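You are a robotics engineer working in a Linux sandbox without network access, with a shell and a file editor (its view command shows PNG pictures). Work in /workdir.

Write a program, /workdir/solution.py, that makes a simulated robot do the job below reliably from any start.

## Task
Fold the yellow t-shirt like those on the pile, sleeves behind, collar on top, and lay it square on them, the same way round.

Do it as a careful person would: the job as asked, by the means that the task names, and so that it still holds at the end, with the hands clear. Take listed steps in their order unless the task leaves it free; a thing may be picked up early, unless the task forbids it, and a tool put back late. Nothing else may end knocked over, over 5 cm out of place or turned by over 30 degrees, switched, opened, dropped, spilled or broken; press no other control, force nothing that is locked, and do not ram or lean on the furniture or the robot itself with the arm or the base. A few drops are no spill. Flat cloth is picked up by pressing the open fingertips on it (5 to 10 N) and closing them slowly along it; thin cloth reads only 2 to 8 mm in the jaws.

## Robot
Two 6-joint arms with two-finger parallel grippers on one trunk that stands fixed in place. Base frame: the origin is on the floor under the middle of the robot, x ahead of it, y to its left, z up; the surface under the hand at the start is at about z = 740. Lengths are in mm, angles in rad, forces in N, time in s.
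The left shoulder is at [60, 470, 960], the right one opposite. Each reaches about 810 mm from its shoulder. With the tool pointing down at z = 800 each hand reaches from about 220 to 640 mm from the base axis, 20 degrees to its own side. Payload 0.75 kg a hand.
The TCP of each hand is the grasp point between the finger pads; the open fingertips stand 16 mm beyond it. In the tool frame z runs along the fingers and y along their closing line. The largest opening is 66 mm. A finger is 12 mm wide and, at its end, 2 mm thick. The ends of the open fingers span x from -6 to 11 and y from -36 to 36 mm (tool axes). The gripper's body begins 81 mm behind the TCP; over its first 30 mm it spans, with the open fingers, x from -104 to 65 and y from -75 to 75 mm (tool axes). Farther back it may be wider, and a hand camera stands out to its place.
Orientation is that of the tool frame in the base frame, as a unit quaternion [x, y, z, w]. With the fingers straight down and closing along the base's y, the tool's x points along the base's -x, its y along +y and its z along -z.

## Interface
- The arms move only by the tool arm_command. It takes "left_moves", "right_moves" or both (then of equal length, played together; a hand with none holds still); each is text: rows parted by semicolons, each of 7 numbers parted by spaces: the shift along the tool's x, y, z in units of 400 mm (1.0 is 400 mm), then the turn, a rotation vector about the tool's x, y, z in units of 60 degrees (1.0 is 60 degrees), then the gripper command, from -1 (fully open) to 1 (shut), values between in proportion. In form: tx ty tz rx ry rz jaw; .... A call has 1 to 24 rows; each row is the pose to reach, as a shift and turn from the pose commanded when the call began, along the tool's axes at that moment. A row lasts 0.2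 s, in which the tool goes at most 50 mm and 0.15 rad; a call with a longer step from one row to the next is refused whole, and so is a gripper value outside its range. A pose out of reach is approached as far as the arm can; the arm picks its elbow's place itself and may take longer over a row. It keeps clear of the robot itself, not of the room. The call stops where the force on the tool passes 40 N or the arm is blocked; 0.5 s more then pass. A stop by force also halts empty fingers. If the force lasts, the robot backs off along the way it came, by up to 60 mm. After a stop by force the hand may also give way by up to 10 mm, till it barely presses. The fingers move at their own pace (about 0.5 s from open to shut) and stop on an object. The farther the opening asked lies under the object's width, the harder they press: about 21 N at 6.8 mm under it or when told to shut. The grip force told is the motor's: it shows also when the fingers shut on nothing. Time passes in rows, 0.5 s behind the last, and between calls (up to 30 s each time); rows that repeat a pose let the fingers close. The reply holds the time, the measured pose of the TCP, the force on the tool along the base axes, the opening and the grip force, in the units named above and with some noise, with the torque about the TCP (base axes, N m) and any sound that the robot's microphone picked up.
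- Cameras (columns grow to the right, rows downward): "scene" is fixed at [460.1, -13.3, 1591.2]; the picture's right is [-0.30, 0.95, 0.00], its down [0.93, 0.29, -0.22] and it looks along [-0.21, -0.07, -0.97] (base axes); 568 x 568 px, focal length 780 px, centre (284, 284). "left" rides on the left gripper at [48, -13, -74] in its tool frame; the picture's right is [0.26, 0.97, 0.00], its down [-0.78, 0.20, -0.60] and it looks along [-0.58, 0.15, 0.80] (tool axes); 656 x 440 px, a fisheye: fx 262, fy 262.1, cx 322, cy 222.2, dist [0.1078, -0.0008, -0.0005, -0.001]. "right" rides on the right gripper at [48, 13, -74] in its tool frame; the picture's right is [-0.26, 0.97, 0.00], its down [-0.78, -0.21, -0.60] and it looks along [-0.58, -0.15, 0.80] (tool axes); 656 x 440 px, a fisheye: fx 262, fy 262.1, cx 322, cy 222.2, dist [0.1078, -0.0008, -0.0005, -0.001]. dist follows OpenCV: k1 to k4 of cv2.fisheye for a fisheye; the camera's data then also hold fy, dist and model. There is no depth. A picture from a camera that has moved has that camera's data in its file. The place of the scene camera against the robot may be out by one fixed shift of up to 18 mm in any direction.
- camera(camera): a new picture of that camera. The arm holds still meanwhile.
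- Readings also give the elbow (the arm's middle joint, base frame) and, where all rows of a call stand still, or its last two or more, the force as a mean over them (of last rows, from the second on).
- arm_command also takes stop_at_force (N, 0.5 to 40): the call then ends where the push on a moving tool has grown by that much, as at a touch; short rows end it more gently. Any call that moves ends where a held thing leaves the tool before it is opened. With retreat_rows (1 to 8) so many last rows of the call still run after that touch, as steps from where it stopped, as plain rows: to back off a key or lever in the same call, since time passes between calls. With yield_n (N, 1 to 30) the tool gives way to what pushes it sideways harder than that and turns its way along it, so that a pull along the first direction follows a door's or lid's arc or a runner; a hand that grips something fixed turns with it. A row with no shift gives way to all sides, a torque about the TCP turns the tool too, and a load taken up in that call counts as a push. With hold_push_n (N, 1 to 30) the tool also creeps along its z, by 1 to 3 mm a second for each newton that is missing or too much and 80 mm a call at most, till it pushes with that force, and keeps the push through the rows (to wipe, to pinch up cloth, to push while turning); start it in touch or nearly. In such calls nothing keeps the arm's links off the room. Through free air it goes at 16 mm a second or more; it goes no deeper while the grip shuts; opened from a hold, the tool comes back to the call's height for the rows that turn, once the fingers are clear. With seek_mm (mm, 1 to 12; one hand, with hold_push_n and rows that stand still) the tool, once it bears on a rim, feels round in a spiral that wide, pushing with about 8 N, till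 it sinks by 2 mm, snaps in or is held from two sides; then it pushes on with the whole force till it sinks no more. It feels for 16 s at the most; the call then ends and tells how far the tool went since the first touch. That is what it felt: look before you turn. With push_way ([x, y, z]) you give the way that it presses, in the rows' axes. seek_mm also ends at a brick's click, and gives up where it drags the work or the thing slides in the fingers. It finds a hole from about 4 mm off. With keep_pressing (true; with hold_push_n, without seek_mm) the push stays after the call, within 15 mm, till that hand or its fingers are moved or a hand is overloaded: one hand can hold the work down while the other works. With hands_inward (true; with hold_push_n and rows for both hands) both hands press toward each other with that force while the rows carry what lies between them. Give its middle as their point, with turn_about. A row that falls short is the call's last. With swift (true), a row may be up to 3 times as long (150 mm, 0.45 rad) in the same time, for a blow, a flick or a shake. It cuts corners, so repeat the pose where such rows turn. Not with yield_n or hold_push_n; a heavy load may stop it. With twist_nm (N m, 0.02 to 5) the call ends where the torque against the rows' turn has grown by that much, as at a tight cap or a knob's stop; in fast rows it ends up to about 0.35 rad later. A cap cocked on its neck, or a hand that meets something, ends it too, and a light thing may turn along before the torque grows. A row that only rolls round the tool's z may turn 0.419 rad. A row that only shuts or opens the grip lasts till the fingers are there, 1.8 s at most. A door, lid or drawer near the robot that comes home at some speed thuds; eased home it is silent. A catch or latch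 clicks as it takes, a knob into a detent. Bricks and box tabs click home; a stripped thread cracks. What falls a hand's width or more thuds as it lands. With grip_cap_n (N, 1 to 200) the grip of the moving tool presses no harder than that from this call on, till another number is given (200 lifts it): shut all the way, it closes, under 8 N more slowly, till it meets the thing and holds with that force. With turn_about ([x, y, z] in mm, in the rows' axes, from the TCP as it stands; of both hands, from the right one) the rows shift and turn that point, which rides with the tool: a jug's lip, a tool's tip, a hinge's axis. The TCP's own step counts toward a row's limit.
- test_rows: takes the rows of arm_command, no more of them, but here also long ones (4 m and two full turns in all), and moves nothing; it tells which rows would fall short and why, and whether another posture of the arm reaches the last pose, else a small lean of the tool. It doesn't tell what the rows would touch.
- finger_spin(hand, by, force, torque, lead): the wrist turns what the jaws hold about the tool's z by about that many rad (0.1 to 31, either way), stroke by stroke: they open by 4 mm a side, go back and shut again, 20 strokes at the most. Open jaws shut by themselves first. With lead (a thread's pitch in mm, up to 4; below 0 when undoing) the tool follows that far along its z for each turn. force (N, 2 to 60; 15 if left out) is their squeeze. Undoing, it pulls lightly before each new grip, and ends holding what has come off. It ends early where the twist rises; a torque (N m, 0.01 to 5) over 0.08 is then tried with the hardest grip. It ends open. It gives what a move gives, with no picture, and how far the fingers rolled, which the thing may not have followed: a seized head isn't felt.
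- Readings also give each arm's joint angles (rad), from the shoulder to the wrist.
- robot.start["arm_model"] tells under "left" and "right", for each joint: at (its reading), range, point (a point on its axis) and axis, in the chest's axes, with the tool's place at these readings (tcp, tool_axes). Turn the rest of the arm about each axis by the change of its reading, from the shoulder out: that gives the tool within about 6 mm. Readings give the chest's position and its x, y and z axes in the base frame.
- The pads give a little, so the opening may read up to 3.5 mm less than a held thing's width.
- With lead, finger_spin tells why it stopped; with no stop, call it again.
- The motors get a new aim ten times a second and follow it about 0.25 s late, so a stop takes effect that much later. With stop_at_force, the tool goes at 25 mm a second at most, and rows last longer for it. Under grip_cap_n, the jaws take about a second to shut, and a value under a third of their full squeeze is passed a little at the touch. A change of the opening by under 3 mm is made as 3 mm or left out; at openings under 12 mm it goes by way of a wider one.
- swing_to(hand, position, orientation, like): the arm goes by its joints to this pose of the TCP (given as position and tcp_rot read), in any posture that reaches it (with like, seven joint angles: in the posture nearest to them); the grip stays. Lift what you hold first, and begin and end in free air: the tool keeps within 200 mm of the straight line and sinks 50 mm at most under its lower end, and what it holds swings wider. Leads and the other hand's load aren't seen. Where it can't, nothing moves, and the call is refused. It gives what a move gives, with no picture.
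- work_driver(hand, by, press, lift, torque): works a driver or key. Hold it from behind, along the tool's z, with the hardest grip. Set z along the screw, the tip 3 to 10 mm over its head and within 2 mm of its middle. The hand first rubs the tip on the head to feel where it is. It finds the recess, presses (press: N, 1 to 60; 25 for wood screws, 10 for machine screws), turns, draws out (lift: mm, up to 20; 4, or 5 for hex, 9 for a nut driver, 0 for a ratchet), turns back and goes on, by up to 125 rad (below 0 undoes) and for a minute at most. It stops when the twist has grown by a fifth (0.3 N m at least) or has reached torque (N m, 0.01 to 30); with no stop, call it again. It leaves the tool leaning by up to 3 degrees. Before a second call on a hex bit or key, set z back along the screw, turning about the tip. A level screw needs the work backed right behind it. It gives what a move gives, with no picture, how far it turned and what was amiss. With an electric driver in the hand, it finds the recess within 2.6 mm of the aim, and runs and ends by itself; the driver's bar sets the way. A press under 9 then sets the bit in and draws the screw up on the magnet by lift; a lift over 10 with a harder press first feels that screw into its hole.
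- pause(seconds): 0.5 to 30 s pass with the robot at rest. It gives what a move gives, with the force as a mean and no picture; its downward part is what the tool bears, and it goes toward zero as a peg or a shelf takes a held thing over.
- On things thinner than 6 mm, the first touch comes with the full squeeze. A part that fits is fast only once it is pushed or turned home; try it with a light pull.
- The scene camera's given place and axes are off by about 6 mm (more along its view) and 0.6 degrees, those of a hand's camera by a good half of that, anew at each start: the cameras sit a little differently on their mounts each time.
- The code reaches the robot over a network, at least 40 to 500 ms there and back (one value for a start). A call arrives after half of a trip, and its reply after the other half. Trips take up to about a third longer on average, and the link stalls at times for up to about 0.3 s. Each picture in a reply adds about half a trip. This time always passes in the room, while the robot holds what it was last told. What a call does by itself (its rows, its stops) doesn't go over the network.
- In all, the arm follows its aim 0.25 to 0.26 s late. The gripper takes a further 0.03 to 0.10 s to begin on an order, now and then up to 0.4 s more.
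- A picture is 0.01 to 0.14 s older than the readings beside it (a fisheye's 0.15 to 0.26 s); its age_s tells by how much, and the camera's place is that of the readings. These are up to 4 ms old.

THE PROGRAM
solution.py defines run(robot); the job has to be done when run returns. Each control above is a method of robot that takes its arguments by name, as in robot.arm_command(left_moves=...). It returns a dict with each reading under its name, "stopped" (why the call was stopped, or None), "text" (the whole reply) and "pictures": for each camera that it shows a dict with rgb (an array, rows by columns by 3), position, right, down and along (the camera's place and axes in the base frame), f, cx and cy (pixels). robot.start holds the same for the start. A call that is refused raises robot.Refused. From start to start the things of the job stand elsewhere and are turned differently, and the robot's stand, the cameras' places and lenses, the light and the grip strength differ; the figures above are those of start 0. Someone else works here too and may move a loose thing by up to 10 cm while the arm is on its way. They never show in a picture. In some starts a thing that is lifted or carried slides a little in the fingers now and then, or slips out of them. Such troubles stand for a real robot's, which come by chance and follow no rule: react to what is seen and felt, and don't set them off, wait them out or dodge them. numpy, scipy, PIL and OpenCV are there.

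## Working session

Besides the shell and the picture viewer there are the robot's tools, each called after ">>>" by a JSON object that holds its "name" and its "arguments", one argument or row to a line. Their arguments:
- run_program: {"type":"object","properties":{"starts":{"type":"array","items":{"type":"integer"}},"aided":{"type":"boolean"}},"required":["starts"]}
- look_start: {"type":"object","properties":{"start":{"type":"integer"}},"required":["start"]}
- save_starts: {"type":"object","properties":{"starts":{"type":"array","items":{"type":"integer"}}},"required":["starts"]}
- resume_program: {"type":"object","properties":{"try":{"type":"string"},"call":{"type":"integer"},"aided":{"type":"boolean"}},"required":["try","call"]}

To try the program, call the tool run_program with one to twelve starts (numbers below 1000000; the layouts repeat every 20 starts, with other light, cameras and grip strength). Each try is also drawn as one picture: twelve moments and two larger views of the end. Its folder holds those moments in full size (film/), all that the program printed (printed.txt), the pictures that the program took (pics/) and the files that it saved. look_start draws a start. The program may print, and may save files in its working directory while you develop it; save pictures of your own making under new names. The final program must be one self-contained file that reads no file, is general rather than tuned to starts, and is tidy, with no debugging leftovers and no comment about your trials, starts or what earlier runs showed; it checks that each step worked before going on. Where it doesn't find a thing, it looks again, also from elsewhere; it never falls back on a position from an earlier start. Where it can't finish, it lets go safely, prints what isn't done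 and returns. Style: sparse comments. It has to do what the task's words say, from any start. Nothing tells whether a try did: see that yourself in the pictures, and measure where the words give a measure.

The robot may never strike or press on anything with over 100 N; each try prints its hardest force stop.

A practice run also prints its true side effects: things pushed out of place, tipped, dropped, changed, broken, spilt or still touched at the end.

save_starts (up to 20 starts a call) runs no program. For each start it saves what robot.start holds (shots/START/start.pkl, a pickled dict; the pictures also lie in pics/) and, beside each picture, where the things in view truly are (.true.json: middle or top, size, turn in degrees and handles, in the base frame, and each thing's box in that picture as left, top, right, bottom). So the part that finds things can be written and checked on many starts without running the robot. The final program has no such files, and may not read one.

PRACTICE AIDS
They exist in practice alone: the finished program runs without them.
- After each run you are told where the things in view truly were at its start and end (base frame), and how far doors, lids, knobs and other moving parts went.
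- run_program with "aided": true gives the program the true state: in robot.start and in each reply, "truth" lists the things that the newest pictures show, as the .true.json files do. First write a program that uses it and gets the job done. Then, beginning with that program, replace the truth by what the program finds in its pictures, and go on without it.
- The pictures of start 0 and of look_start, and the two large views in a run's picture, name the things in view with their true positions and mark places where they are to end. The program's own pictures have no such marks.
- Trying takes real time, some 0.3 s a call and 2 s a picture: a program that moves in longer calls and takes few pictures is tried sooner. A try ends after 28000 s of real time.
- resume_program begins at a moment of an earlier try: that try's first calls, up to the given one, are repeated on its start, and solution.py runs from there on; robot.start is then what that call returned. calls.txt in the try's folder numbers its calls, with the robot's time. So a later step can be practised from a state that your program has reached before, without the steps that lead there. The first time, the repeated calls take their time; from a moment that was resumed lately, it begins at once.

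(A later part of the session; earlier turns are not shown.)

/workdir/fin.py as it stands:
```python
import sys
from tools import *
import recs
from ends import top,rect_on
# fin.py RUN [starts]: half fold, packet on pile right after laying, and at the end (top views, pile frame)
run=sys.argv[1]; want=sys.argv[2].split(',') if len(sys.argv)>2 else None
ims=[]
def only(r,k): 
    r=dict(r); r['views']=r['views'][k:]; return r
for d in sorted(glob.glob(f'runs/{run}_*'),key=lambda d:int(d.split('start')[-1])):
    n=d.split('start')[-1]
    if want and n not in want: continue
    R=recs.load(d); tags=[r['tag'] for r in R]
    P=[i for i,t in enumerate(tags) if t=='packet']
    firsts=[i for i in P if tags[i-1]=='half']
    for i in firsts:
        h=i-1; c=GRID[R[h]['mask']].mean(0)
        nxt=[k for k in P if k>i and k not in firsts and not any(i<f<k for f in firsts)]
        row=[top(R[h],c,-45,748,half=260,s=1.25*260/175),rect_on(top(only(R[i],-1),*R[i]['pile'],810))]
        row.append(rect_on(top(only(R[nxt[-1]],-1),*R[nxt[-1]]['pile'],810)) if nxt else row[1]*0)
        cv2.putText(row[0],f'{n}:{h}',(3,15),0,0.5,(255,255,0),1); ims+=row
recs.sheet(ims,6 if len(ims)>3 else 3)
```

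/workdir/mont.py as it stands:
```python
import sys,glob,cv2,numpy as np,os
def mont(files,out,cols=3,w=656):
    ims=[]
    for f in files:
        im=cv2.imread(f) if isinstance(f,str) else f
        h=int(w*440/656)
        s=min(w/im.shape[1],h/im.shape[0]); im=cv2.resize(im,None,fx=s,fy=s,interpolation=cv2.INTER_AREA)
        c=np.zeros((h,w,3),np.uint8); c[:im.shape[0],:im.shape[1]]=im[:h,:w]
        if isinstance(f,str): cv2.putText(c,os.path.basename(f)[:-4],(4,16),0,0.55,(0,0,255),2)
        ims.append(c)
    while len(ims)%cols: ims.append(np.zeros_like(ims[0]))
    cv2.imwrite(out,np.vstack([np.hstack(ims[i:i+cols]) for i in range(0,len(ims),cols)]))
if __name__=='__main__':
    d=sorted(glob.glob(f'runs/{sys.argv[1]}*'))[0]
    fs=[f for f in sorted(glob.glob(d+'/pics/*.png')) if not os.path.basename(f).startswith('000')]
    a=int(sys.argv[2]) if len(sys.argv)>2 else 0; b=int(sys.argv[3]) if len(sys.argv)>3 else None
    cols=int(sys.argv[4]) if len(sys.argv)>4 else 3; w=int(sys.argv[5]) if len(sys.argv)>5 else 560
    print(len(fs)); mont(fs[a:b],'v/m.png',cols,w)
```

```bash
cd /workdir && ls runs/055* | head -30; ls runs | tail -20; grep -n "flat?\|half?\|FAULT\|packet:" runs/055*/log.txt | cut -c1-220 | head -120
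```

```text
runs/055_start52:
calls.txt
film
film.png
log.txt
pics
printed.txt
rec000.pkl
rec001.pkl
rec002.pkl
rec003.pkl
rec004.pkl
rec005.pkl
rec006.pkl
rec007.pkl
rec008.pkl
rec009.pkl
rec010.pkl
rec011.pkl
rec012.pkl
rec013.pkl
rec014.pkl
rec015.pkl
rec016.pkl
rec017.pkl
rec018.pkl
rec019.pkl
rec020.pkl
rec021.pkl
rec022.pkl
053_start45
053_start46
053_start47
053_start48
053_start49
053_start50
053_start51
054_start49
055_start52
055_start53
055_start54
055_start55
055_start56
055_start57
055_start58
055_start59
055_start60
055_start61
055_start62
055_start63
runs/055_start52/log.txt:97:   flat? -129 ring -127 across -249 222 sleeves -197 178 hem [-199. -106.    5.] top [215. 223. 215.]
runs/055_start52/log.txt:110:   flat? -95 ring -89 across -161 180 sleeves -155 278 hem [-227. -242. -251.] top [207. 220. 214.]
runs/055_start52/log.txt:121:   half? -47 skew 0.9 back [-151. -153. -155. -157. -159.] lengths [232. 247. 243. 248. 235.] hem 23 sides [[177.0, 192.0, 207.0], [167.0, 208.0, 179.0]] fault -6
runs/055_start52/log.txt:140:   half? -47 skew 1.5 back [-151. -152. -154. -156. -160.] lengths [228. 247. 243. 245. 237.] hem 24 sides [[173.0, 191.0, 208.0], [166.0, 211.0, 181.0]] fault -6
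runs/055_start52/log.txt:161:   packet: ring [-19.  -3.] 2 collar [116.  -8.] box [-113. -107.] [137. 107.]
runs/055_start52/log.txt:162:   FAULT 4
runs/055_start52/log.txt:252:   flat? -92 ring -91 across -161 160 sleeves -159 271 hem [-231. -222. -231.] top [210. 220. 208.]
runs/055_start52/log.txt:263:   half? -47 skew 5.0 back [-137. -139. -145. -147. -151.] lengths [247. 250. 250. 241. 237.] hem 36 sides [[168.0, 207.0, 166.0], [184.0, 219.0, 208.0]] fault 5
runs/055_start52/log.txt:271:   flat? -50 ring -50 across -210 221 sleeves -111 77 hem [20.  7. -7.] top [251. 256. 232.]
runs/055_start53/log.txt:112:   flat? -91 ring -91 across -157 171 sleeves -155 265 hem [-224. -220. -216.] top [214. 243. 223.]
runs/055_start53/log.txt:123:   half? -48 skew 2.6 back [-132. -139. -140. -143. -145.] lengths [251. 259. 252. 248. 242.] hem 48 sides [[152.0, 166.0, 170.0], [184.0, 250.0, 205.0]] fault 17
runs/055_start53/log.txt:132:   flat? -49 ring -45 across -164 242 sleeves -113 92 hem [18.  6. -0.] top [260. 261. 240.]
runs/055_start53/log.txt:211:   flat? -120 ring -122 across -238 216 sleeves -230 178 hem [-243. -153.  -25.] top [210. 221. 198.]
runs/055_start53/log.txt:224:   flat? -94 ring -95 across -155 164 sleeves -157 267 hem [-235. -230. -233.] top [204. 218. 204.]
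runs/055_start53/log.txt:235:   half? -47 skew -4.2 back [-148. -149. -151. -148. -147.] lengths [260. 262. 260. 252. 243.] hem 39 sides [[156.0, 179.0, 179.0], [172.0, 223.0, 191.0]] fault 8
runs/055_start53/log.txt:243:   flat? -50 ring -46 across -175 229 sleeves -110 118 hem [11.  2.  0.] top [252. 264. 246.]
runs/055_start54/log.txt:45:   flat? -137 ring -138 across -239 216 sleeves -177 170 hem [-169.  -92.  -11.] top [192. 203. 195.]
runs/055_start54/log.txt:58:   flat? -98 ring -98 across -166 165 sleeves -158 268 hem [-246. -249. -246.] top [196. 204. 196.]
runs/055_start54/log.txt:69:   half? -48 skew 0.4 back [-160. -165. -167. -169. -167.] lengths [241. 241. 239. 245. 229.] hem 2 sides [[174.0, 207.0, 158.0], [169.0, 208.0, 183.0]] fault -3
runs/055_start54/log.txt:84:   half? -48 skew 0.3 back [-158. -164. -167. -169. -167.] lengths [239. 241. 241. 245. 228.] hem 5 sides [[174.0, 205.0, 162.0], [169.0, 206.0, 179.0]] fault -3
runs/055_start54/log.txt:101:   packet: ring [-16.  -0.] 1 collar [118.   1.] box [-122. -108.] [131. 110.]
runs/055_start54/log.txt:102:   FAULT 0
runs/055_start54/log.txt:117:   packet: ring [-16.  -7.] -1 collar [118.  -7.] box [-122. -112.] [126. 108.]
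runs/055_start54/log.txt:118:   FAULT 0
runs/055_start56/log.txt:121:   flat? -97 ring -94 across -162 173 sleeves -149 269 hem [-234. -237. -237.] top [209. 221. 210.]
runs/055_start56/log.txt:132:   half? -43 skew 1.5 back [-154. -157. -160. -159. -164.] lengths [239. 243. 243. 241. 232.] hem 14 sides [[164.0, 181.0, 168.0], [197.0, 249.0, 183.0]] fault -8
runs/055_start56/log.txt:151:   half? -43 skew 0.6 back [-154. -159. -160. -161. -164.] lengths [239. 243. 241. 245. 230.] hem 12 sides [[164.0, 182.0, 169.0], [193.0, 250.0, 182.0]] fault -8
runs/055_start56/log.txt:172:   packet: ring [-19.  -0.] 3 collar [113.  -2.] box [-122. -103.] [129.  99.]
runs/055_start56/log.txt:173:   FAULT 0
runs/055_start56/log.txt:188:   packet: ring [-19.   8.] -5 collar [112. -13.] box [-117. -104.] [139. 102.]
runs/055_start56/log.txt:189:   FAULT 6
runs/055_start57/log.txt:220:   flat? -94 ring -90 across -136 151 sleeves -138 253 hem [-229. -244. -251.] top [194. 202. 189.]
runs/055_start57/log.txt:233:   flat? -83 ring -85 across -70 136 sleeves -96 242 hem [ 116. -245. -256.] top [199. 206. 185.]
runs/055_start58/log.txt:93:   flat? -131 ring -131 across -251 214 sleeves -192 164 hem [-205. -101.    9.] top [207. 221. 202.]
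runs/055_start58/log.txt:106:   flat? -96 ring -89 across -151 176 sleeves -140 276 hem [-232. -237. -249.] top [204. 220. 211.]
runs/055_start58/log.txt:117:   half? -46 skew -2.7 back [-151. -153. -154. -153. -152.] lengths [245. 245. 245. 243. 243.] hem 22 sides [[172.0, 174.0, 181.0], [179.0, 232.0, 182.0]] fault -6
runs/055_start58/log.txt:139:   half? -46 skew -2.8 back [-152. -153. -154. -153. -154.] lengths [245. 245. 245. 243. 245.] hem 22 sides [[171.0, 174.0, 181.0], [178.0, 232.0, 183.0]] fault -5
runs/055_start58/log.txt:156:   packet: ring [-28.   1.] 2 collar [105.   9.] box [-115. -108.] [122. 112.]
runs/055_start58/log.txt:157:   FAULT 0
runs/055_start58/log.txt:172:   packet: ring [-30.  -0.] 3 collar [102.  10.] box [-118. -108.] [120. 108.]
runs/055_start58/log.txt:173:   FAULT 0
runs/055_start59/log.txt:93:   flat? -130 ring -129 across -248 215 sleeves -207 165 hem [-200. -107.    3.] top [205. 212. 202.]
runs/055_start59/log.txt:105:   flat? -94 ring -94 across -174 163 sleeves -175 272 hem [-237. -237. -247.] top [207. 215. 205.]
runs/055_start59/log.txt:116:   half? -46 skew -2.3 back [-147. -150. -151. -151. -150.] lengths [235. 239. 237. 241. 241.] hem 17 sides [[176.0, 215.0, 201.0], [182.0, 219.0, 186.0]] fault -6
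runs/055_start59/log.txt:135:   half? -46 skew -2.5 back [-147. -150. -150. -151. -150.] lengths [234. 237. 237. 239. 241.] hem 17 sides [[176.0, 215.0, 201.0], [182.0, 217.0, 181.0]] fault -6
runs/055_start59/log.txt:156:   packet: ring [-31.  -3.] 5 collar [106.  -6.] box [-130. -101.] [107. 101.]
runs/055_start59/log.txt:157:   FAULT 0
runs/055_start59/log.txt:174:   packet: ring [-23.   6.] 1 collar [109. -10.] box [-123.  -93.] [113. 102.]
runs/055_start59/log.txt:175:   FAULT 0
runs/055_start60/log.txt:107:   flat? -132 ring -135 across -240 246 sleeves -176 173 hem [-189. -105.  -20.] top [193. 211. 189.]
runs/055_start60/log.txt:120:   flat? -92 ring -92 across -156 163 sleeves -158 265 hem [-191. -228. -252.] top [199. 211. 198.]
runs/055_start60/log.txt:133:   flat? -76 ring -76 across -96 168 sleeves -146 271 hem [  17. -240. -257.] top [206. 218. 203.]
runs/055_start60/log.txt:228:   flat? -133 ring -133 across -251 215 sleeves -191 171 hem [-190.  -99.    9.] top [206. 219. 203.]
runs/055_start60/log.txt:241:   flat? -96 ring -92 across -153 170 sleeves -159 270 hem [-229. -237. -250.] top [211. 220. 209.]
runs/055_start60/log.txt:252:   half? -48 skew -2.2 back [-150. -150. -151. -152. -153.] lengths [236. 239. 241. 241. 245.] hem 21 sides [[174.0, 214.0, 194.0], [181.0, 220.0, 176.0]] fault -7
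runs/055_start60/log.txt:271:   half? -48 skew -2.1 back [-149. -151. -152. -152. -152.] lengths [235. 239. 241. 241. 243.] hem 20 sides [[173.0, 212.0, 192.0], [177.0, 218.0, 177.0]] fault -7
runs/055_start60/log.txt:288:   packet: ring [-28.  -2.] 2 collar [106.   4.] box [-117. -109.] [127. 106.]
runs/055_start60/log.txt:289:   FAULT 0
runs/055_start60/log.txt:302:   packet: ring [-28.  -6.] -1 collar [106.  -3.] box [-121. -107.] [126. 107.]
runs/055_start60/log.txt:303:   FAULT 0
runs/055_start61/log.txt:157:   flat? -136 ring -132 across -258 258 sleeves -162 134 hem [-147.  -61.   22.] top [204. 218. 204.]
runs/055_start61/log.txt:170:   flat? -91 ring -88 across -163 203 sleeves -156 258 hem [-181. -201. -199.] top [206. 220. 212.]
runs/055_start61/log.txt:183:   flat? -96 ring -92 across -164 166 sleeves -154 271 hem [-210. -227. -246.] top [204. 218. 207.]
runs/055_start61/log.txt:194:   half? -46 skew -1.4 back [-148. -149. -150. -151. -153.] lengths [237. 238. 239. 239. 241.] hem 19 sides [[173.0, 212.0, 189.0], [195.0, 211.0, 181.0]] fault -8
runs/055_start61/log.txt:213:   half? -46 skew -1.8 back [-147. -148. -149. -150. -152.] lengths [235. 235. 237. 239. 241.] hem 18 sides [[175.0, 212.0, 187.0], [193.0, 212.0, 181.0]] fault -7
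runs/055_start61/log.txt:230:   packet: ring [-26.  -2.] -2 collar [109.   3.] box [-115. -110.] [128. 108.]
runs/055_start61/log.txt:231:   FAULT 0
runs/055_start61/log.txt:251:   packet: ring [-37.  -3.] -3 collar [96.  2.] box [-138. -107.] [117. 106.]
runs/055_start61/log.txt:252:   FAULT 5
runs/055_start62/log.txt:154:   flat? -97 ring -91 across -147 170 sleeves -140 271 hem [-217. -226. -240.] top [214. 232. 212.]
runs/055_start62/log.txt:165:   half? -46 skew -0.1 back [-139. -144. -147. -147. -146.] lengths [237. 247. 254. 254. 243.] hem 39 sides [[154.0, 165.0, 173.0], [159.0, 213.0, 195.0]] fault 8
runs/055_start62/log.txt:174:   flat? -60 ring -47 across -135 217 sleeves -87 96 hem [ 40.   1. -23.] top [225. 263. 237.]
runs/055_start62/log.txt:275:   flat? -91 ring -89 across -153 171 sleeves -149 268 hem [-201. -220. -242.] top [207. 221. 214.]
runs/055_start62/log.txt:286:   half? -45 skew 0.2 back [-137. -141. -143. -143. -145.] lengths [243. 247. 247. 245. 245.] hem 36 sides [[163.0, 185.0, 170.0], [188.0, 249.0, 194.0]] fault 5
runs/055_start62/log.txt:294:   flat? -54 ring -45 across -168 220 sleeves -129 82 hem [ 32.   8. -11.] top [278. 261. 238.]
runs/055_start63/log.txt:80:   flat? -96 ring -89 across -158 179 sleeves -151 281 hem [-234. -241. -254.] top [205. 215. 203.]
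runs/055_start63/log.txt:91:   half? -45 skew -2.7 back [-149. -150. -150. -150. -151.] lengths [241. 241. 241. 241. 239.] hem 22 sides [[173.0, 187.0, 185.0], [191.0, 212.0, 185.0]] fault -6
runs/055_start63/log.txt:103:   half? -46 skew -3.0 back [-149. -150. -150. -151. -151.] lengths [241. 241. 241. 241. 241.] hem 22 sides [[175.0, 187.0, 189.0], [186.0, 212.0, 185.0]] fault -5
runs/055_start63/log.txt:120:   packet: ring [-31.  -6.] 0 collar [105.  -7.] box [-117. -106.] [119. 104.]
runs/055_start63/log.txt:121:   FAULT 0
runs/055_start63/log.txt:133:   packet: ring [-32.  -2.] -2 collar [104.  -9.] box [-119. -103.] [118. 102.]
runs/055_start63/log.txt:134:   FAULT 0
```

```bash
cd /workdir && sed -n 133,178p runs/055_start59/log.txt | cut -c1-260; echo; for s in 52 54 56 58 60 61 63; do echo == $s; awk '/half\?/{n++} n>=2' runs/055_start$s/log.txt | grep "pinched\|hang \[\|turn \[\|laid \[\|on pile" | head -6 | cut -c1-250; done
```

```text
   ring [448. 215.] -46 share 1.00 collar [138.   3.] 0.055
   edge 0.020
   half? -46 skew -2.5 back [-147. -150. -150. -151. -150.] lengths [234. 237. 237. 239. 241.] hem 17 sides [[176.0, 215.0, 201.0], [182.0, 217.0, 181.0]] fault -6
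[426.7 2448s] down | l [332 188 745] d[ 4 -5 12] F[-6  7 17] w49.9 | r [452  80 758] d[ 8 12 35] F[ 8  6 20] w49.4
     own [[663, 210, 742], [425, -2, 743], [361, 26, 741], [596, 352, 741]] neck [546, 117, 746] open 0.51 top 774.0
[429.2 2469s] pinched | l [334 187 745] d[ 5 -6 10] F[-1  1 11] w4.4 | r [449  76 748] d[ 4  8 19] F[-7 -5  9] w0.0
     own [[655, 223, 742], [445, 9, 742], [372, 32, 741], [577, 360, 741]] neck [548, 118, 747] open 0.48 top 772.0
[433.1 2509s] down | l [333 187 745] d[ 5 -6 10] F[0 2 8] w4.4 | r [452  80 757] d[ 8 12 35] F[ 7  6 19] w49.1
     own [[655, 222, 742], [426, 0, 742], [353, 28, 741], [577, 360, 741]] neck [546, 118, 746] open 0.5 top 772.0
[435.6 2531s] pinched | l [333 187 745] d[ 5 -6 10] F[ 0  1 10] w4.4 | r [450  77 749] d[ 6  9 24] F[-8 -8 11] w3.4
     own [[654, 222, 742], [446, 12, 742], [367, 30, 741], [580, 357, 741]] neck [534, 109, 753] open 0.47 top 771.0
[443.6 2649s] hang [[295.0, -153.0, 1146.0], [407.0, -281.0, 1146.0]] | l [ 295 -150 1150] d[0 3 5] F[ 1 -2  3] w3.9 | r [ 411 -279 1137] d[ 5  1 -8] F[9 4 4] w2.6
     own [[339, -189, 809], [277, -199, 936], [311, -225, 997], [402, -168, 801]] neck [424, -301, 1050] open 0.12 top 1172.0
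[446.6 2689s] turn [[457.0, -22.0, 938.0], [568.0, -150.0, 938.0]] | l [455 -23 936] d[-1 -2 -2] F[ 4 -7  3] w3.9 | r [ 568 -152  941] d[ 0 -2  4] F[-2 -1  2] w2.6
     own [[349, -210, 792], [395, -124, 811], [465, -131, 798], [401, -190, 782]] neck [578, -190, 861] open 0.22 top 953.0
[449.9 2727s] laid [[267.0, -175.0, 805.0], [379.0, -303.0, 805.0]] | l [ 271 -172  807] d[4 3 2] F[-3 12  2] w3.9 | r [ 375 -300  798] d[-2  3 -6] F[ 9  3 -3] w2.6
     own [[352, -217, 783], [378, -142, 802], [434, -156, 815], [401, -190, 782]] neck [458, -273, 783] open 0.24 top 842.0
[471.6 2777s] packet [ 398. -191.] -46 before [ 401. -194.] -51 | l [ 271  301 1234] d[ 1  1 -1] F[ 2 -2  2] w0.0 | r [ 335 -190 1141] d[ 6  4 -8] F[9 8 6] w0.0
     own [[352, -217, 783], [379, -141, 802], [435, -154, 813], [401, -190, 782]] neck [460, -271, 783] open 0.25 top 841.0
      true pile [ 400. -191.] -52 lower [  8. -10.] 2
      on pile: corners [[-103, -103], [95, -80], [94, 101], [-138, 81]] own [[-9, -54], [-52, 14], [-8, 50], [0, 1]] neck [100.  -2.] top 841.0
   ring [ 379. -172.] -46 share 1.00 collar [136. -14.] 0.046
   edge 0.015
   packet: ring [-31.  -3.] 5 collar [106.  -6.] box [-130. -101.] [107. 101.]
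   FAULT 0
   plan [[0.0, -34.19, -0.07, 90.61], [3.0, -45.35, 0.06, 150.2]] 36
[485.2 2827s] pile [ 456. -240.] -27 fit 0.95 expected [ 469. -248.] -23 | l [ 272  300 1234] d[ 2  0 -1] F[ 4 -5 10] w0.0 | r [ 271 -277 1228] d[ 1  1 -6] F[ 2  0 -3] w0.0
     own [[431, -282, 783], [428, -201, 802], [484, -192, 813], [466, -239, 782]] neck [552, -290, 783] open 0.25 top 841.0
      true pile [ 466. -240.] -30 lower [0. 0.] 0
      on pile: corners [[-103, -103], [113, -58], [92, 101], [-139, 81]] own [[-9, -54], [-52, 15], [-8, 51], [0, 1]] neck [99. -0.] top 841.0
   plan [[3.0, -55.0, 0.13, 159.87]] 23
[502.6 2898s] pile [ 450. -398.] 11 fit 0.98 expected [ 458. -398.] 13 | l [ 272  300 1234] d[ 2  0 -1] F[ 4 -5  8] w0.0 | r [ 271 -430 1229] d[ 1 -2 -5] F[ 1 -2 -3] w0.0
     own [[462, -439, 783], [409, -378, 802], [447, -336, 813], [463, -383, 782]] neck [562, -371, 783] open 0.25 top 841.0
      true pile [ 464. -382.] 9 lower [0. 0.] 0
      on pile: corners [[-139, 79], [-107, -104], [112, -61], [92, 99]] own [[-11, -56], [-54, 13], [-10, 48], [-1, -1]] neck [99. -4.] top 841.0
[521.0 2920s] packet [ 459. -398.] 13 before [ 450. -398.] 11 | l [ 272  301 1234] d[ 2  1 -1] F[ 2 -3  3] w0.0 | r [ 335 -400 1146] d[ 5 -2 -3] F[8 1 4] w0.0
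     own [[462, -439, 783], [409, -378, 802], [447, -336, 813], [463, -383, 782]] neck [562, -371, 783] open 0.25 top 841.0
      true pile [ 464. -382.] 9 lower [3. 5.] -1
      on pile: corners [[-139, 79], [-107, -104], [112, -61], [92, 99]] own [[-11, -56], [-54, 13], [-10, 48], [-1, -1]] neck [99. -4.] top 841.0
   ring [ 435. -397.] 13 share 1.00 collar [132. -17.] 0.045
   edge 0.014
   packet: ring [-23.   6.] 1 collar [109. -10.] box [-123.  -93.] [113. 102.]
   FAULT 0

== 52
[380.7 2354s] pinched | l [343 195 744] d[10 -1 10] F[ 2  1 14] w2.6 | r [451  76 750] d[ 4  6 21] F[-10 -10  10] w4.0
[386.4 2402s] pinched | l [343 195 744] d[10 -1 10] F[ 2  2 12] w2.6 | r [452  78 750] d[ 6  9 25] F[-5 -3 13] w6.9
[393.4 2459s] hang [[296.0, -148.0, 1146.0], [397.0, -285.0, 1146.0]] | l [ 296 -146 1142] d[ 0  1 -4] F[-2  8 -4] w2.6 | r [ 401 -285 1140] d[ 4  0 -7] F[11  4  7] w3.6
[396.0 2485s] turn [[468.0, -31.0, 938.0], [569.0, -168.0, 938.0]] | l [469 -30 943] d[1 0 5] F[ 4 -6  4] w2.6 | r [ 568 -171  941] d[-1 -3  3] F[-17  -7  -3] w3.6
[399.0 2519s] laid [[267.0, -168.0, 805.0], [368.0, -306.0, 805.0]] | l [ 271 -164  801] d[ 5  4 -4] F[-5 19  0] w2.6 | r [ 366 -303  801] d[-1  2 -4] F[ 9  3 -2] w3.6
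      on pile: corners [[-119, -90], [105, -108], [134, 85], [-99, 83]] own [[101, -5], [92, -48], [41, 36], [20, -30]] neck [133. -12.] top 824.0
== 54
[257.3 1676s] pinched | l [324 192 744] d[ 7 -6  9] F[ 1  0 12] w3.7 | r [436  76 749] d[ 5  6 20] F[-7 -6 10] w7.0
[264.7 1760s] hang [[281.0, -157.0, 1146.0], [385.0, -293.0, 1146.0]] | l [ 282 -154 1147] d[1 3 2] F[1 1 0] w3.3 | r [ 387 -289 1139] d[ 2  4 -7] F[9 6 6] w4.2
[267.4 1786s] turn [[450.0, -36.0, 938.0], [554.0, -172.0, 938.0]] | l [450 -38 945] d[ 0 -1  7] F[ 0 -2  3] w3.3 | r [ 554 -173  943] d[ 0 -1  5] F[-4 -1  1] w4.2
[270.5 1820s] laid [[252.0, -178.0, 805.0], [356.0, -314.0, 805.0]] | l [ 255 -176  804] d[3 2 0] F[-4 19  1] w3.3 | r [ 354 -310  800] d[-2  4 -5] F[ 8  3 -2] w4.2
      on pile: corners [[-106, -99], [122, -102], [111, 96], [-108, 117]] own [[76, 5], [77, -79], [18, 22], [-8, -18]] neck [112.  -7.] top 819.0
      on pile: corners [[-104, -104], [122, -102], [112, 95], [-111, 105]] own [[77, 5], [77, -80], [18, 21], [-7, -18]] neck [113.  -8.] top 820.0
== 56
[447.6 2561s] pinched | l [325 181 745] d[ 7 -5  9] F[ 1  0 14] w4.0 | r [445  73 752] d[ 5  6 18] F[-7 -8  9] w6.8
[455.2 2624s] hang [[288.0, -153.0, 1146.0], [400.0, -283.0, 1146.0]] | l [ 287 -148 1143] d[-1  4 -1] F[-3  9 -3] w3.6 | r [ 400 -280 1142] d[ 0  2 -4] F[12  5  6] w3.6
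[458.1 2650s] turn [[450.0, -23.0, 938.0], [562.0, -153.0, 938.0]] | l [449 -21 936] d[-1  1  0] F[ 5 -6  4] w3.2 | r [ 563 -156  945] d[ 0 -2  7] F[-1 -1  1] w3.6
[461.3 2689s] laid [[260.0, -175.0, 805.0], [372.0, -305.0, 805.0]] | l [ 266 -171  802] d[ 5  3 -1] F[0 8 1] w3.6 | r [ 370 -303  802] d[-1  2 -3] F[ 8  4 -4] w3.6
      on pile: corners [[-116, -90], [125, -86], [124, 83], [-112, 78]] own [[100, -13], [97, -23], [18, 43], [4, -7]] neck [116.  -2.] top 819.0
      on pile: corners [[-117, -92], [127, -87], [126, 82], [-110, 79]] own [[99, -17], [98, -22], [19, 42], [5, -9]] neck [117.  -4.] top 819.0
== 58
[419.1 2581s] pinched | l [321 181 744] d[ 5 -7 10] F[-1  1 12] w3.6 | r [438  69 749] d[ 6  7 20] F[-8 -8 10] w7.3
[426.6 2661s] hang [[279.0, -158.0, 1146.0], [397.0, -281.0, 1146.0]] | l [ 279 -155 1146] d[0 3 0] F[-3 13 -6] w3.1 | r [ 400 -277 1139] d[ 3  4 -6] F[13  5  8] w4.2
[429.4 2696s] turn [[434.0, -19.0, 938.0], [552.0, -143.0, 938.0]] | l [433 -19 920] d[ -1   0 -17] F[ 10 -13   2] w3.1 | r [ 555 -141  939] d[2 2 2] F[6 4 4] w4.2
[432.6 2751s] laid [[252.0, -182.0, 805.0], [370.0, -305.0, 805.0]] | l [ 254 -180  808] d[2 2 3] F[-4 16  2] w3.1 | r [ 371 -302  802] d[ 0  4 -3] F[ 9  4 -2] w4.2
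      on pile: corners [[-99, -110], [127, -75], [113, 93], [-123, 79]] own [[109, 23], [88, -28], [48, -87], [-8, -26]] neck [110.  10.] top 827.0
      on pile: corners [[-99, -109], [132, -70], [114, 92], [-119, 79]] own [[111, 22], [91, -28], [49, -87], [-5, -26]] neck [113.  11.] top 825.0
== 60
[716.4 4061s] pinched | l [320 186 745] d[ 4 -6 10] F[0 0 9] w6.1 | r [432  75 749] d[ 3 11 21] F[3 5 8] w6.6
[723.7 4136s] hang [[286.0, -161.0, 1146.0], [394.0, -290.0, 1146.0]] | l [ 285 -161 1150] d[-2  0  5] F[ 2 -1  2] w4.4 | r [ 397 -286 1142] d[ 4  3 -4] F[10  5  7] w3.2
[726.3 4163s] turn [[451.0, -34.0, 938.0], [558.0, -163.0, 938.0]] | l [449 -35 933] d[-1 -1 -5] F[ 6 -9  3] w4.4 | r [ 558 -162  940] d[0 1 2] F[-16  -7  -4] w3.2
[729.5 4188s] laid [[258.0, -183.0, 805.0], [365.0, -312.0, 805.0]] | l [ 261 -180  807] d[3 3 3] F[-3 14  2] w4.4 | r [ 364 -306  803] d[-1  5 -2] F[ 9  2 -2] w3.2
      on pile: corners [[-115, -103], [97, -104], [94, 90], [-121, 93]] own [[105, 32], [85, -2], [1, 32], [-11, -45]] neck [110.  -1.] top 819.0
      on pile: corners [[-114, -104], [99, -105], [95, 89], [-120, 92]] own [[107, 30], [87, -3], [3, 32], [-9, -46]] neck [111.  -2.] top 819.0
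== 61
[615.6 3738s] pinched | l [330 187 745] d[ 7 -6 12] F[ 1  2 10] w6.0 | r [442  74 750] d[ 5  6 22] F[-3 -3 10] w6.5
[622.9 3792s] hang [[288.0, -160.0, 1146.0], [398.0, -289.0, 1146.0]] | l [ 288 -154 1151] d[0 6 6] F[ 0  4 -1] w4.2 | r [ 401 -288 1142] d[ 4  1 -3] F[10  4  7] w4.7
[625.7 3811s] turn [[451.0, -31.0, 938.0], [561.0, -160.0, 938.0]] | l [453 -34 945] d[ 2 -4  8] F[ 2 -4  4] w4.2 | r [ 560 -163  942] d[ 0 -3  4] F[3 1 3] w4.7
[628.9 3838s] laid [[260.0, -183.0, 805.0], [370.0, -312.0, 805.0]] | l [ 263 -178  812] d[3 5 7] F[-3 18  2] w4.2 | r [ 369 -310  803] d[ 1  1 -2] F[ 7  3 -2] w4.7
      on pile: corners [[-118, -93], [113, -100], [128, 87], [-118, 102]] own [[116, 19], [113, -40], [2, 6], [-18, -37]] neck [107.  -1.] top 820.0
      on pile: corners [[-118, -95], [116, -98], [128, 88], [-116, 99]] own [[117, 19], [113, -40], [2, 5], [-17, -37]] neck [107.  -0.] top 819.0
== 63
[306.7 1906s] pinched | l [333 192 744] d[ 6 -5  8] F[ 1  0 10] w5.1 | r [448  84 749] d[ 6 10 23] F[ 3  4 11] w7.1
[314.1 1975s] hang [[308.0, -149.0, 1146.0], [450.0, -239.0, 1146.0]] | l [ 309 -146 1142] d[ 0  3 -2] F[-2 10 -5] w3.9 | r [ 452 -236 1137] d[ 2  3 -9] F[-1  1 -4] w3.5
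[317.0 1999s] turn [[425.0, 23.0, 938.0], [567.0, -67.0, 938.0]] | l [424  23 922] d[ -2  -1 -16] F[  8 -11   1] w3.9 | r [566 -69 940] d[-1 -2  3] F[-11  -7  -2] w3.5
[320.1 2039s] laid [[287.0, -178.0, 805.0], [430.0, -268.0, 805.0]] | l [ 291 -174  803] d[ 2  4 -1] F[-3 16  2] w3.9 | r [ 427 -263  799] d[-2  5 -6] F[10  6 -1] w3.5
      on pile: corners [[-122, -93], [87, -105], [119, 96], [-98, 96]] own [[109, 21], [86, 4], [8, 45], [-7, -27]] neck [109.  -6.] top 826.0
      on pile: corners [[-121, -95], [89, -105], [115, 97], [-101, 90]] own [[107, 23], [86, 5], [6, 45], [-7, -27]] neck [108.  -5.] top 829.0
```

```bash
cd /workdir && python fin.py 055 && cat hang.py tools.py recs.py | head -150
```

```text
import sys,re,glob,numpy as np,ast
nums=lambda x:[float(v) for v in re.findall(r'-?\d+\.?\d*',x)]
np.set_printoptions(linewidth=200,suppress=True,legacy='1.25')
def own(l):
    n=nums(l); return np.array(n[:15]).reshape(5,3)
for run in sys.argv[1:]:
  for d in sorted(glob.glob(f'runs/{run}_*')):
    L=open(d+'/log.txt').read().splitlines(); print(d[5:])
    for i,l in enumerate(L):
        if l.startswith('   lie'): print('   ',l[:80])
        if '] laid' in l or 'TROUBLE' in l: print('   ',l[:40])
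        if l.startswith('   trail'):
            h=l.split()[1]; k=max(j for j in range(i) if '] hangs' in L[j]); m=max(j for j in range(i) if '] look' in L[j])
            part=L[k].split('|')[1 if h=='left' else 2]; p=np.array(nums(part)[:3]); w=nums(part)[-1]
            if not L[k+1].startswith('     own'): continue
            P=own(L[k+1]); dist=np.linalg.norm(P-p,axis=1); Q=own(L[m+1])
            s=[np.array(nums(x)) for x in re.findall(r'array\(\[([^\]]*)\]',l)]
            near=np.linalg.norm(Q[:,:2]-s[0],axis=1) if s else np.zeros(5)
            print(f"      {L[m].split()[3]:>2} {h[0]} w{w} HHSSN",dist.round().astype(int),'behind',l.split()[2],'spot->',near.round().astype(int),'n',len(s))
import json,glob,cv2,numpy as np,pickle,os,sys
np.set_printoptions(linewidth=200,suppress=True,legacy='1.25')
def log(*a): pass
def mark(*a): pass
def say(*a): pass
for _f in sorted(glob.glob('/workdir/src/[a-y]_*.py')): exec(compile(open(_f).read(),_f,'exec'))
from mont import mont
def ortho(v,z=741,x=(100,900),y=(-800,700),s=2.0,grid=True):
    X,Y=np.meshgrid(np.arange(x[1],x[0],-s),np.arange(y[1],y[0],-s),indexing='ij')
    px=v.pixel(np.stack([X,Y,np.full_like(X,z)],-1)).astype(np.float32)
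    im=cv2.remap(v.rgb,px[...,0],px[...,1],cv2.INTER_LINEAR)[:,:,::-1].copy()
    if grid:
        for a in range(int(np.ceil(x[0]/100))*100,int(x[1]),100):
            for b in range(int(np.ceil(y[0]/100))*100,int(y[1]),100):
                cv2.circle(im,(int((y[1]-b)/s),int((x[1]-a)/s)),2 if b==0 or a==400 else 1,(0,0,255),-1)
    return im
def load(png):
    d=json.load(open(png[:-4]+'.json')); d['rgb']=cv2.imread(png)[:,:,::-1]
    h='left' if 'left' in os.path.basename(png) else 'right'; s=SIDE[h]
    A=Rot.from_matrix(np.array([d['right'],d['down'],d['along']]).T)
    M=Rot.from_matrix(np.array([[0.257*s,0.966,0],[-0.778,0.207*s,-0.596],[-0.576,0.153*s,0.803]]).T)
    R=A*M.inv(); p=np.array(d['position'])-R.apply([48.4,-13.3*s,-73.7])
    return View(d,h,(p,R))
def views_of(r):
    out=[]
    for d in r['views']:
        v=View.__new__(View); v.__dict__.update(d)
        v.cloth=yellow(v.rgb); v.clear=clear_of_fingers(v)
        red=cv2.GaussianBlur(v.rgb[...,0],(0,0),1.0)
        dark=ndimage.binary_opening((red<0.3*np.percentile(red[v.clear],85))&~v.cloth,iterations=2)
        v.shown=np.uint8(v.clear&~ndimage.binary_dilation(dark,iterations=3)); out.append(v)
    return out
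import sys,glob,pickle,cv2,numpy as np,os
X=(130,850); Y=(-330,650)
def cell(p): return (int((Y[1]-p[1])/3),int((X[1]-p[0])/3))
def draw(r,title='',k=1.0,X=X,Y=Y,truth=True):
    i0,i1=int((X[0]-120)/3),int((X[1]-120)/3); j0,j1=int((Y[0]+780)/3),int((Y[1]+780)/3)
    im=r['rgb'][i0:i1,j0:j1][::-1,::-1,::-1].copy(); m=r['mask'][i0:i1,j0:j1][::-1,::-1].astype(np.uint8)
    im=cv2.resize(im,None,fx=k,fy=k,interpolation=cv2.INTER_CUBIC if k>1 else cv2.INTER_AREA)
    f=lambda p:(int(((780+0)*0+(-780+3*(j1-1))-p[1])/3*k+k/2),int(((120+3*(i1-1))-p[0])/3*k+k/2))
    cs=cv2.findContours(cv2.resize(m,None,fx=k,fy=k,interpolation=cv2.INTER_NEAREST),cv2.RETR_EXTERNAL,cv2.CHAIN_APPROX_NONE)[0]
    cv2.drawContours(im,cs,-1,(0,120,0),1)
    for t in r['truth'] if truth else []:
        if t['name']=='yellow t-shirt':
            for n,p in zip('HHSSN',t['own_corners']+[t['neck']]): cv2.putText(im,n,(f(p)[0]-4,f(p)[1]+4),0,0.4,(255,0,0),1)
    for p in r['marks']:
        if p.ndim==1: cv2.drawMarker(im,f(p),(0,0,255),cv2.MARKER_TILTED_CROSS,8,2)
        else: cv2.polylines(im,[np.int32([f(q) for q in p])],True,(255,0,255),1)
    cv2.putText(im,title+' '+r['tag'],(3,13),0,0.45,(0,255,255),1)
    return im
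def load(d): return [pickle.load(open(f,'rb')) for f in sorted(glob.glob(d+'/rec*.pkl'))]
def sheet(ims,cols,out='v/m.png'):
    ims=list(ims)
    while len(ims)%cols: ims.append(np.zeros_like(ims[0]))
    cv2.imwrite(out,np.vstack([np.hstack(ims[i:i+cols]) for i in range(0,len(ims),cols)]))
if __name__=='__main__':
    # recs.py RUN starts(comma|all) tags(comma|all) cols scale
    run,starts,tags,cols,k=sys.argv[1],sys.argv[2],sys.argv[3],int(sys.argv[4]),float(sys.argv[5])
    ds=sorted(glob.glob(f'runs/{run}_*')) if starts=='all' else [glob.glob(f'runs/{run}_start{s}')[0] for s in starts.split(',')]
    ims=[]
    for d in ds:
        R=load(d)
        for i,r in enumerate(R):
            if tags=='all' or r['tag'] in tags.split(',') or (tags=='last' and i==len(R)-1): ims.append(draw(r,f"{d.split('start')[-1]}:{i}",k))
    print(len(ims)); sheet(ims,cols)
```

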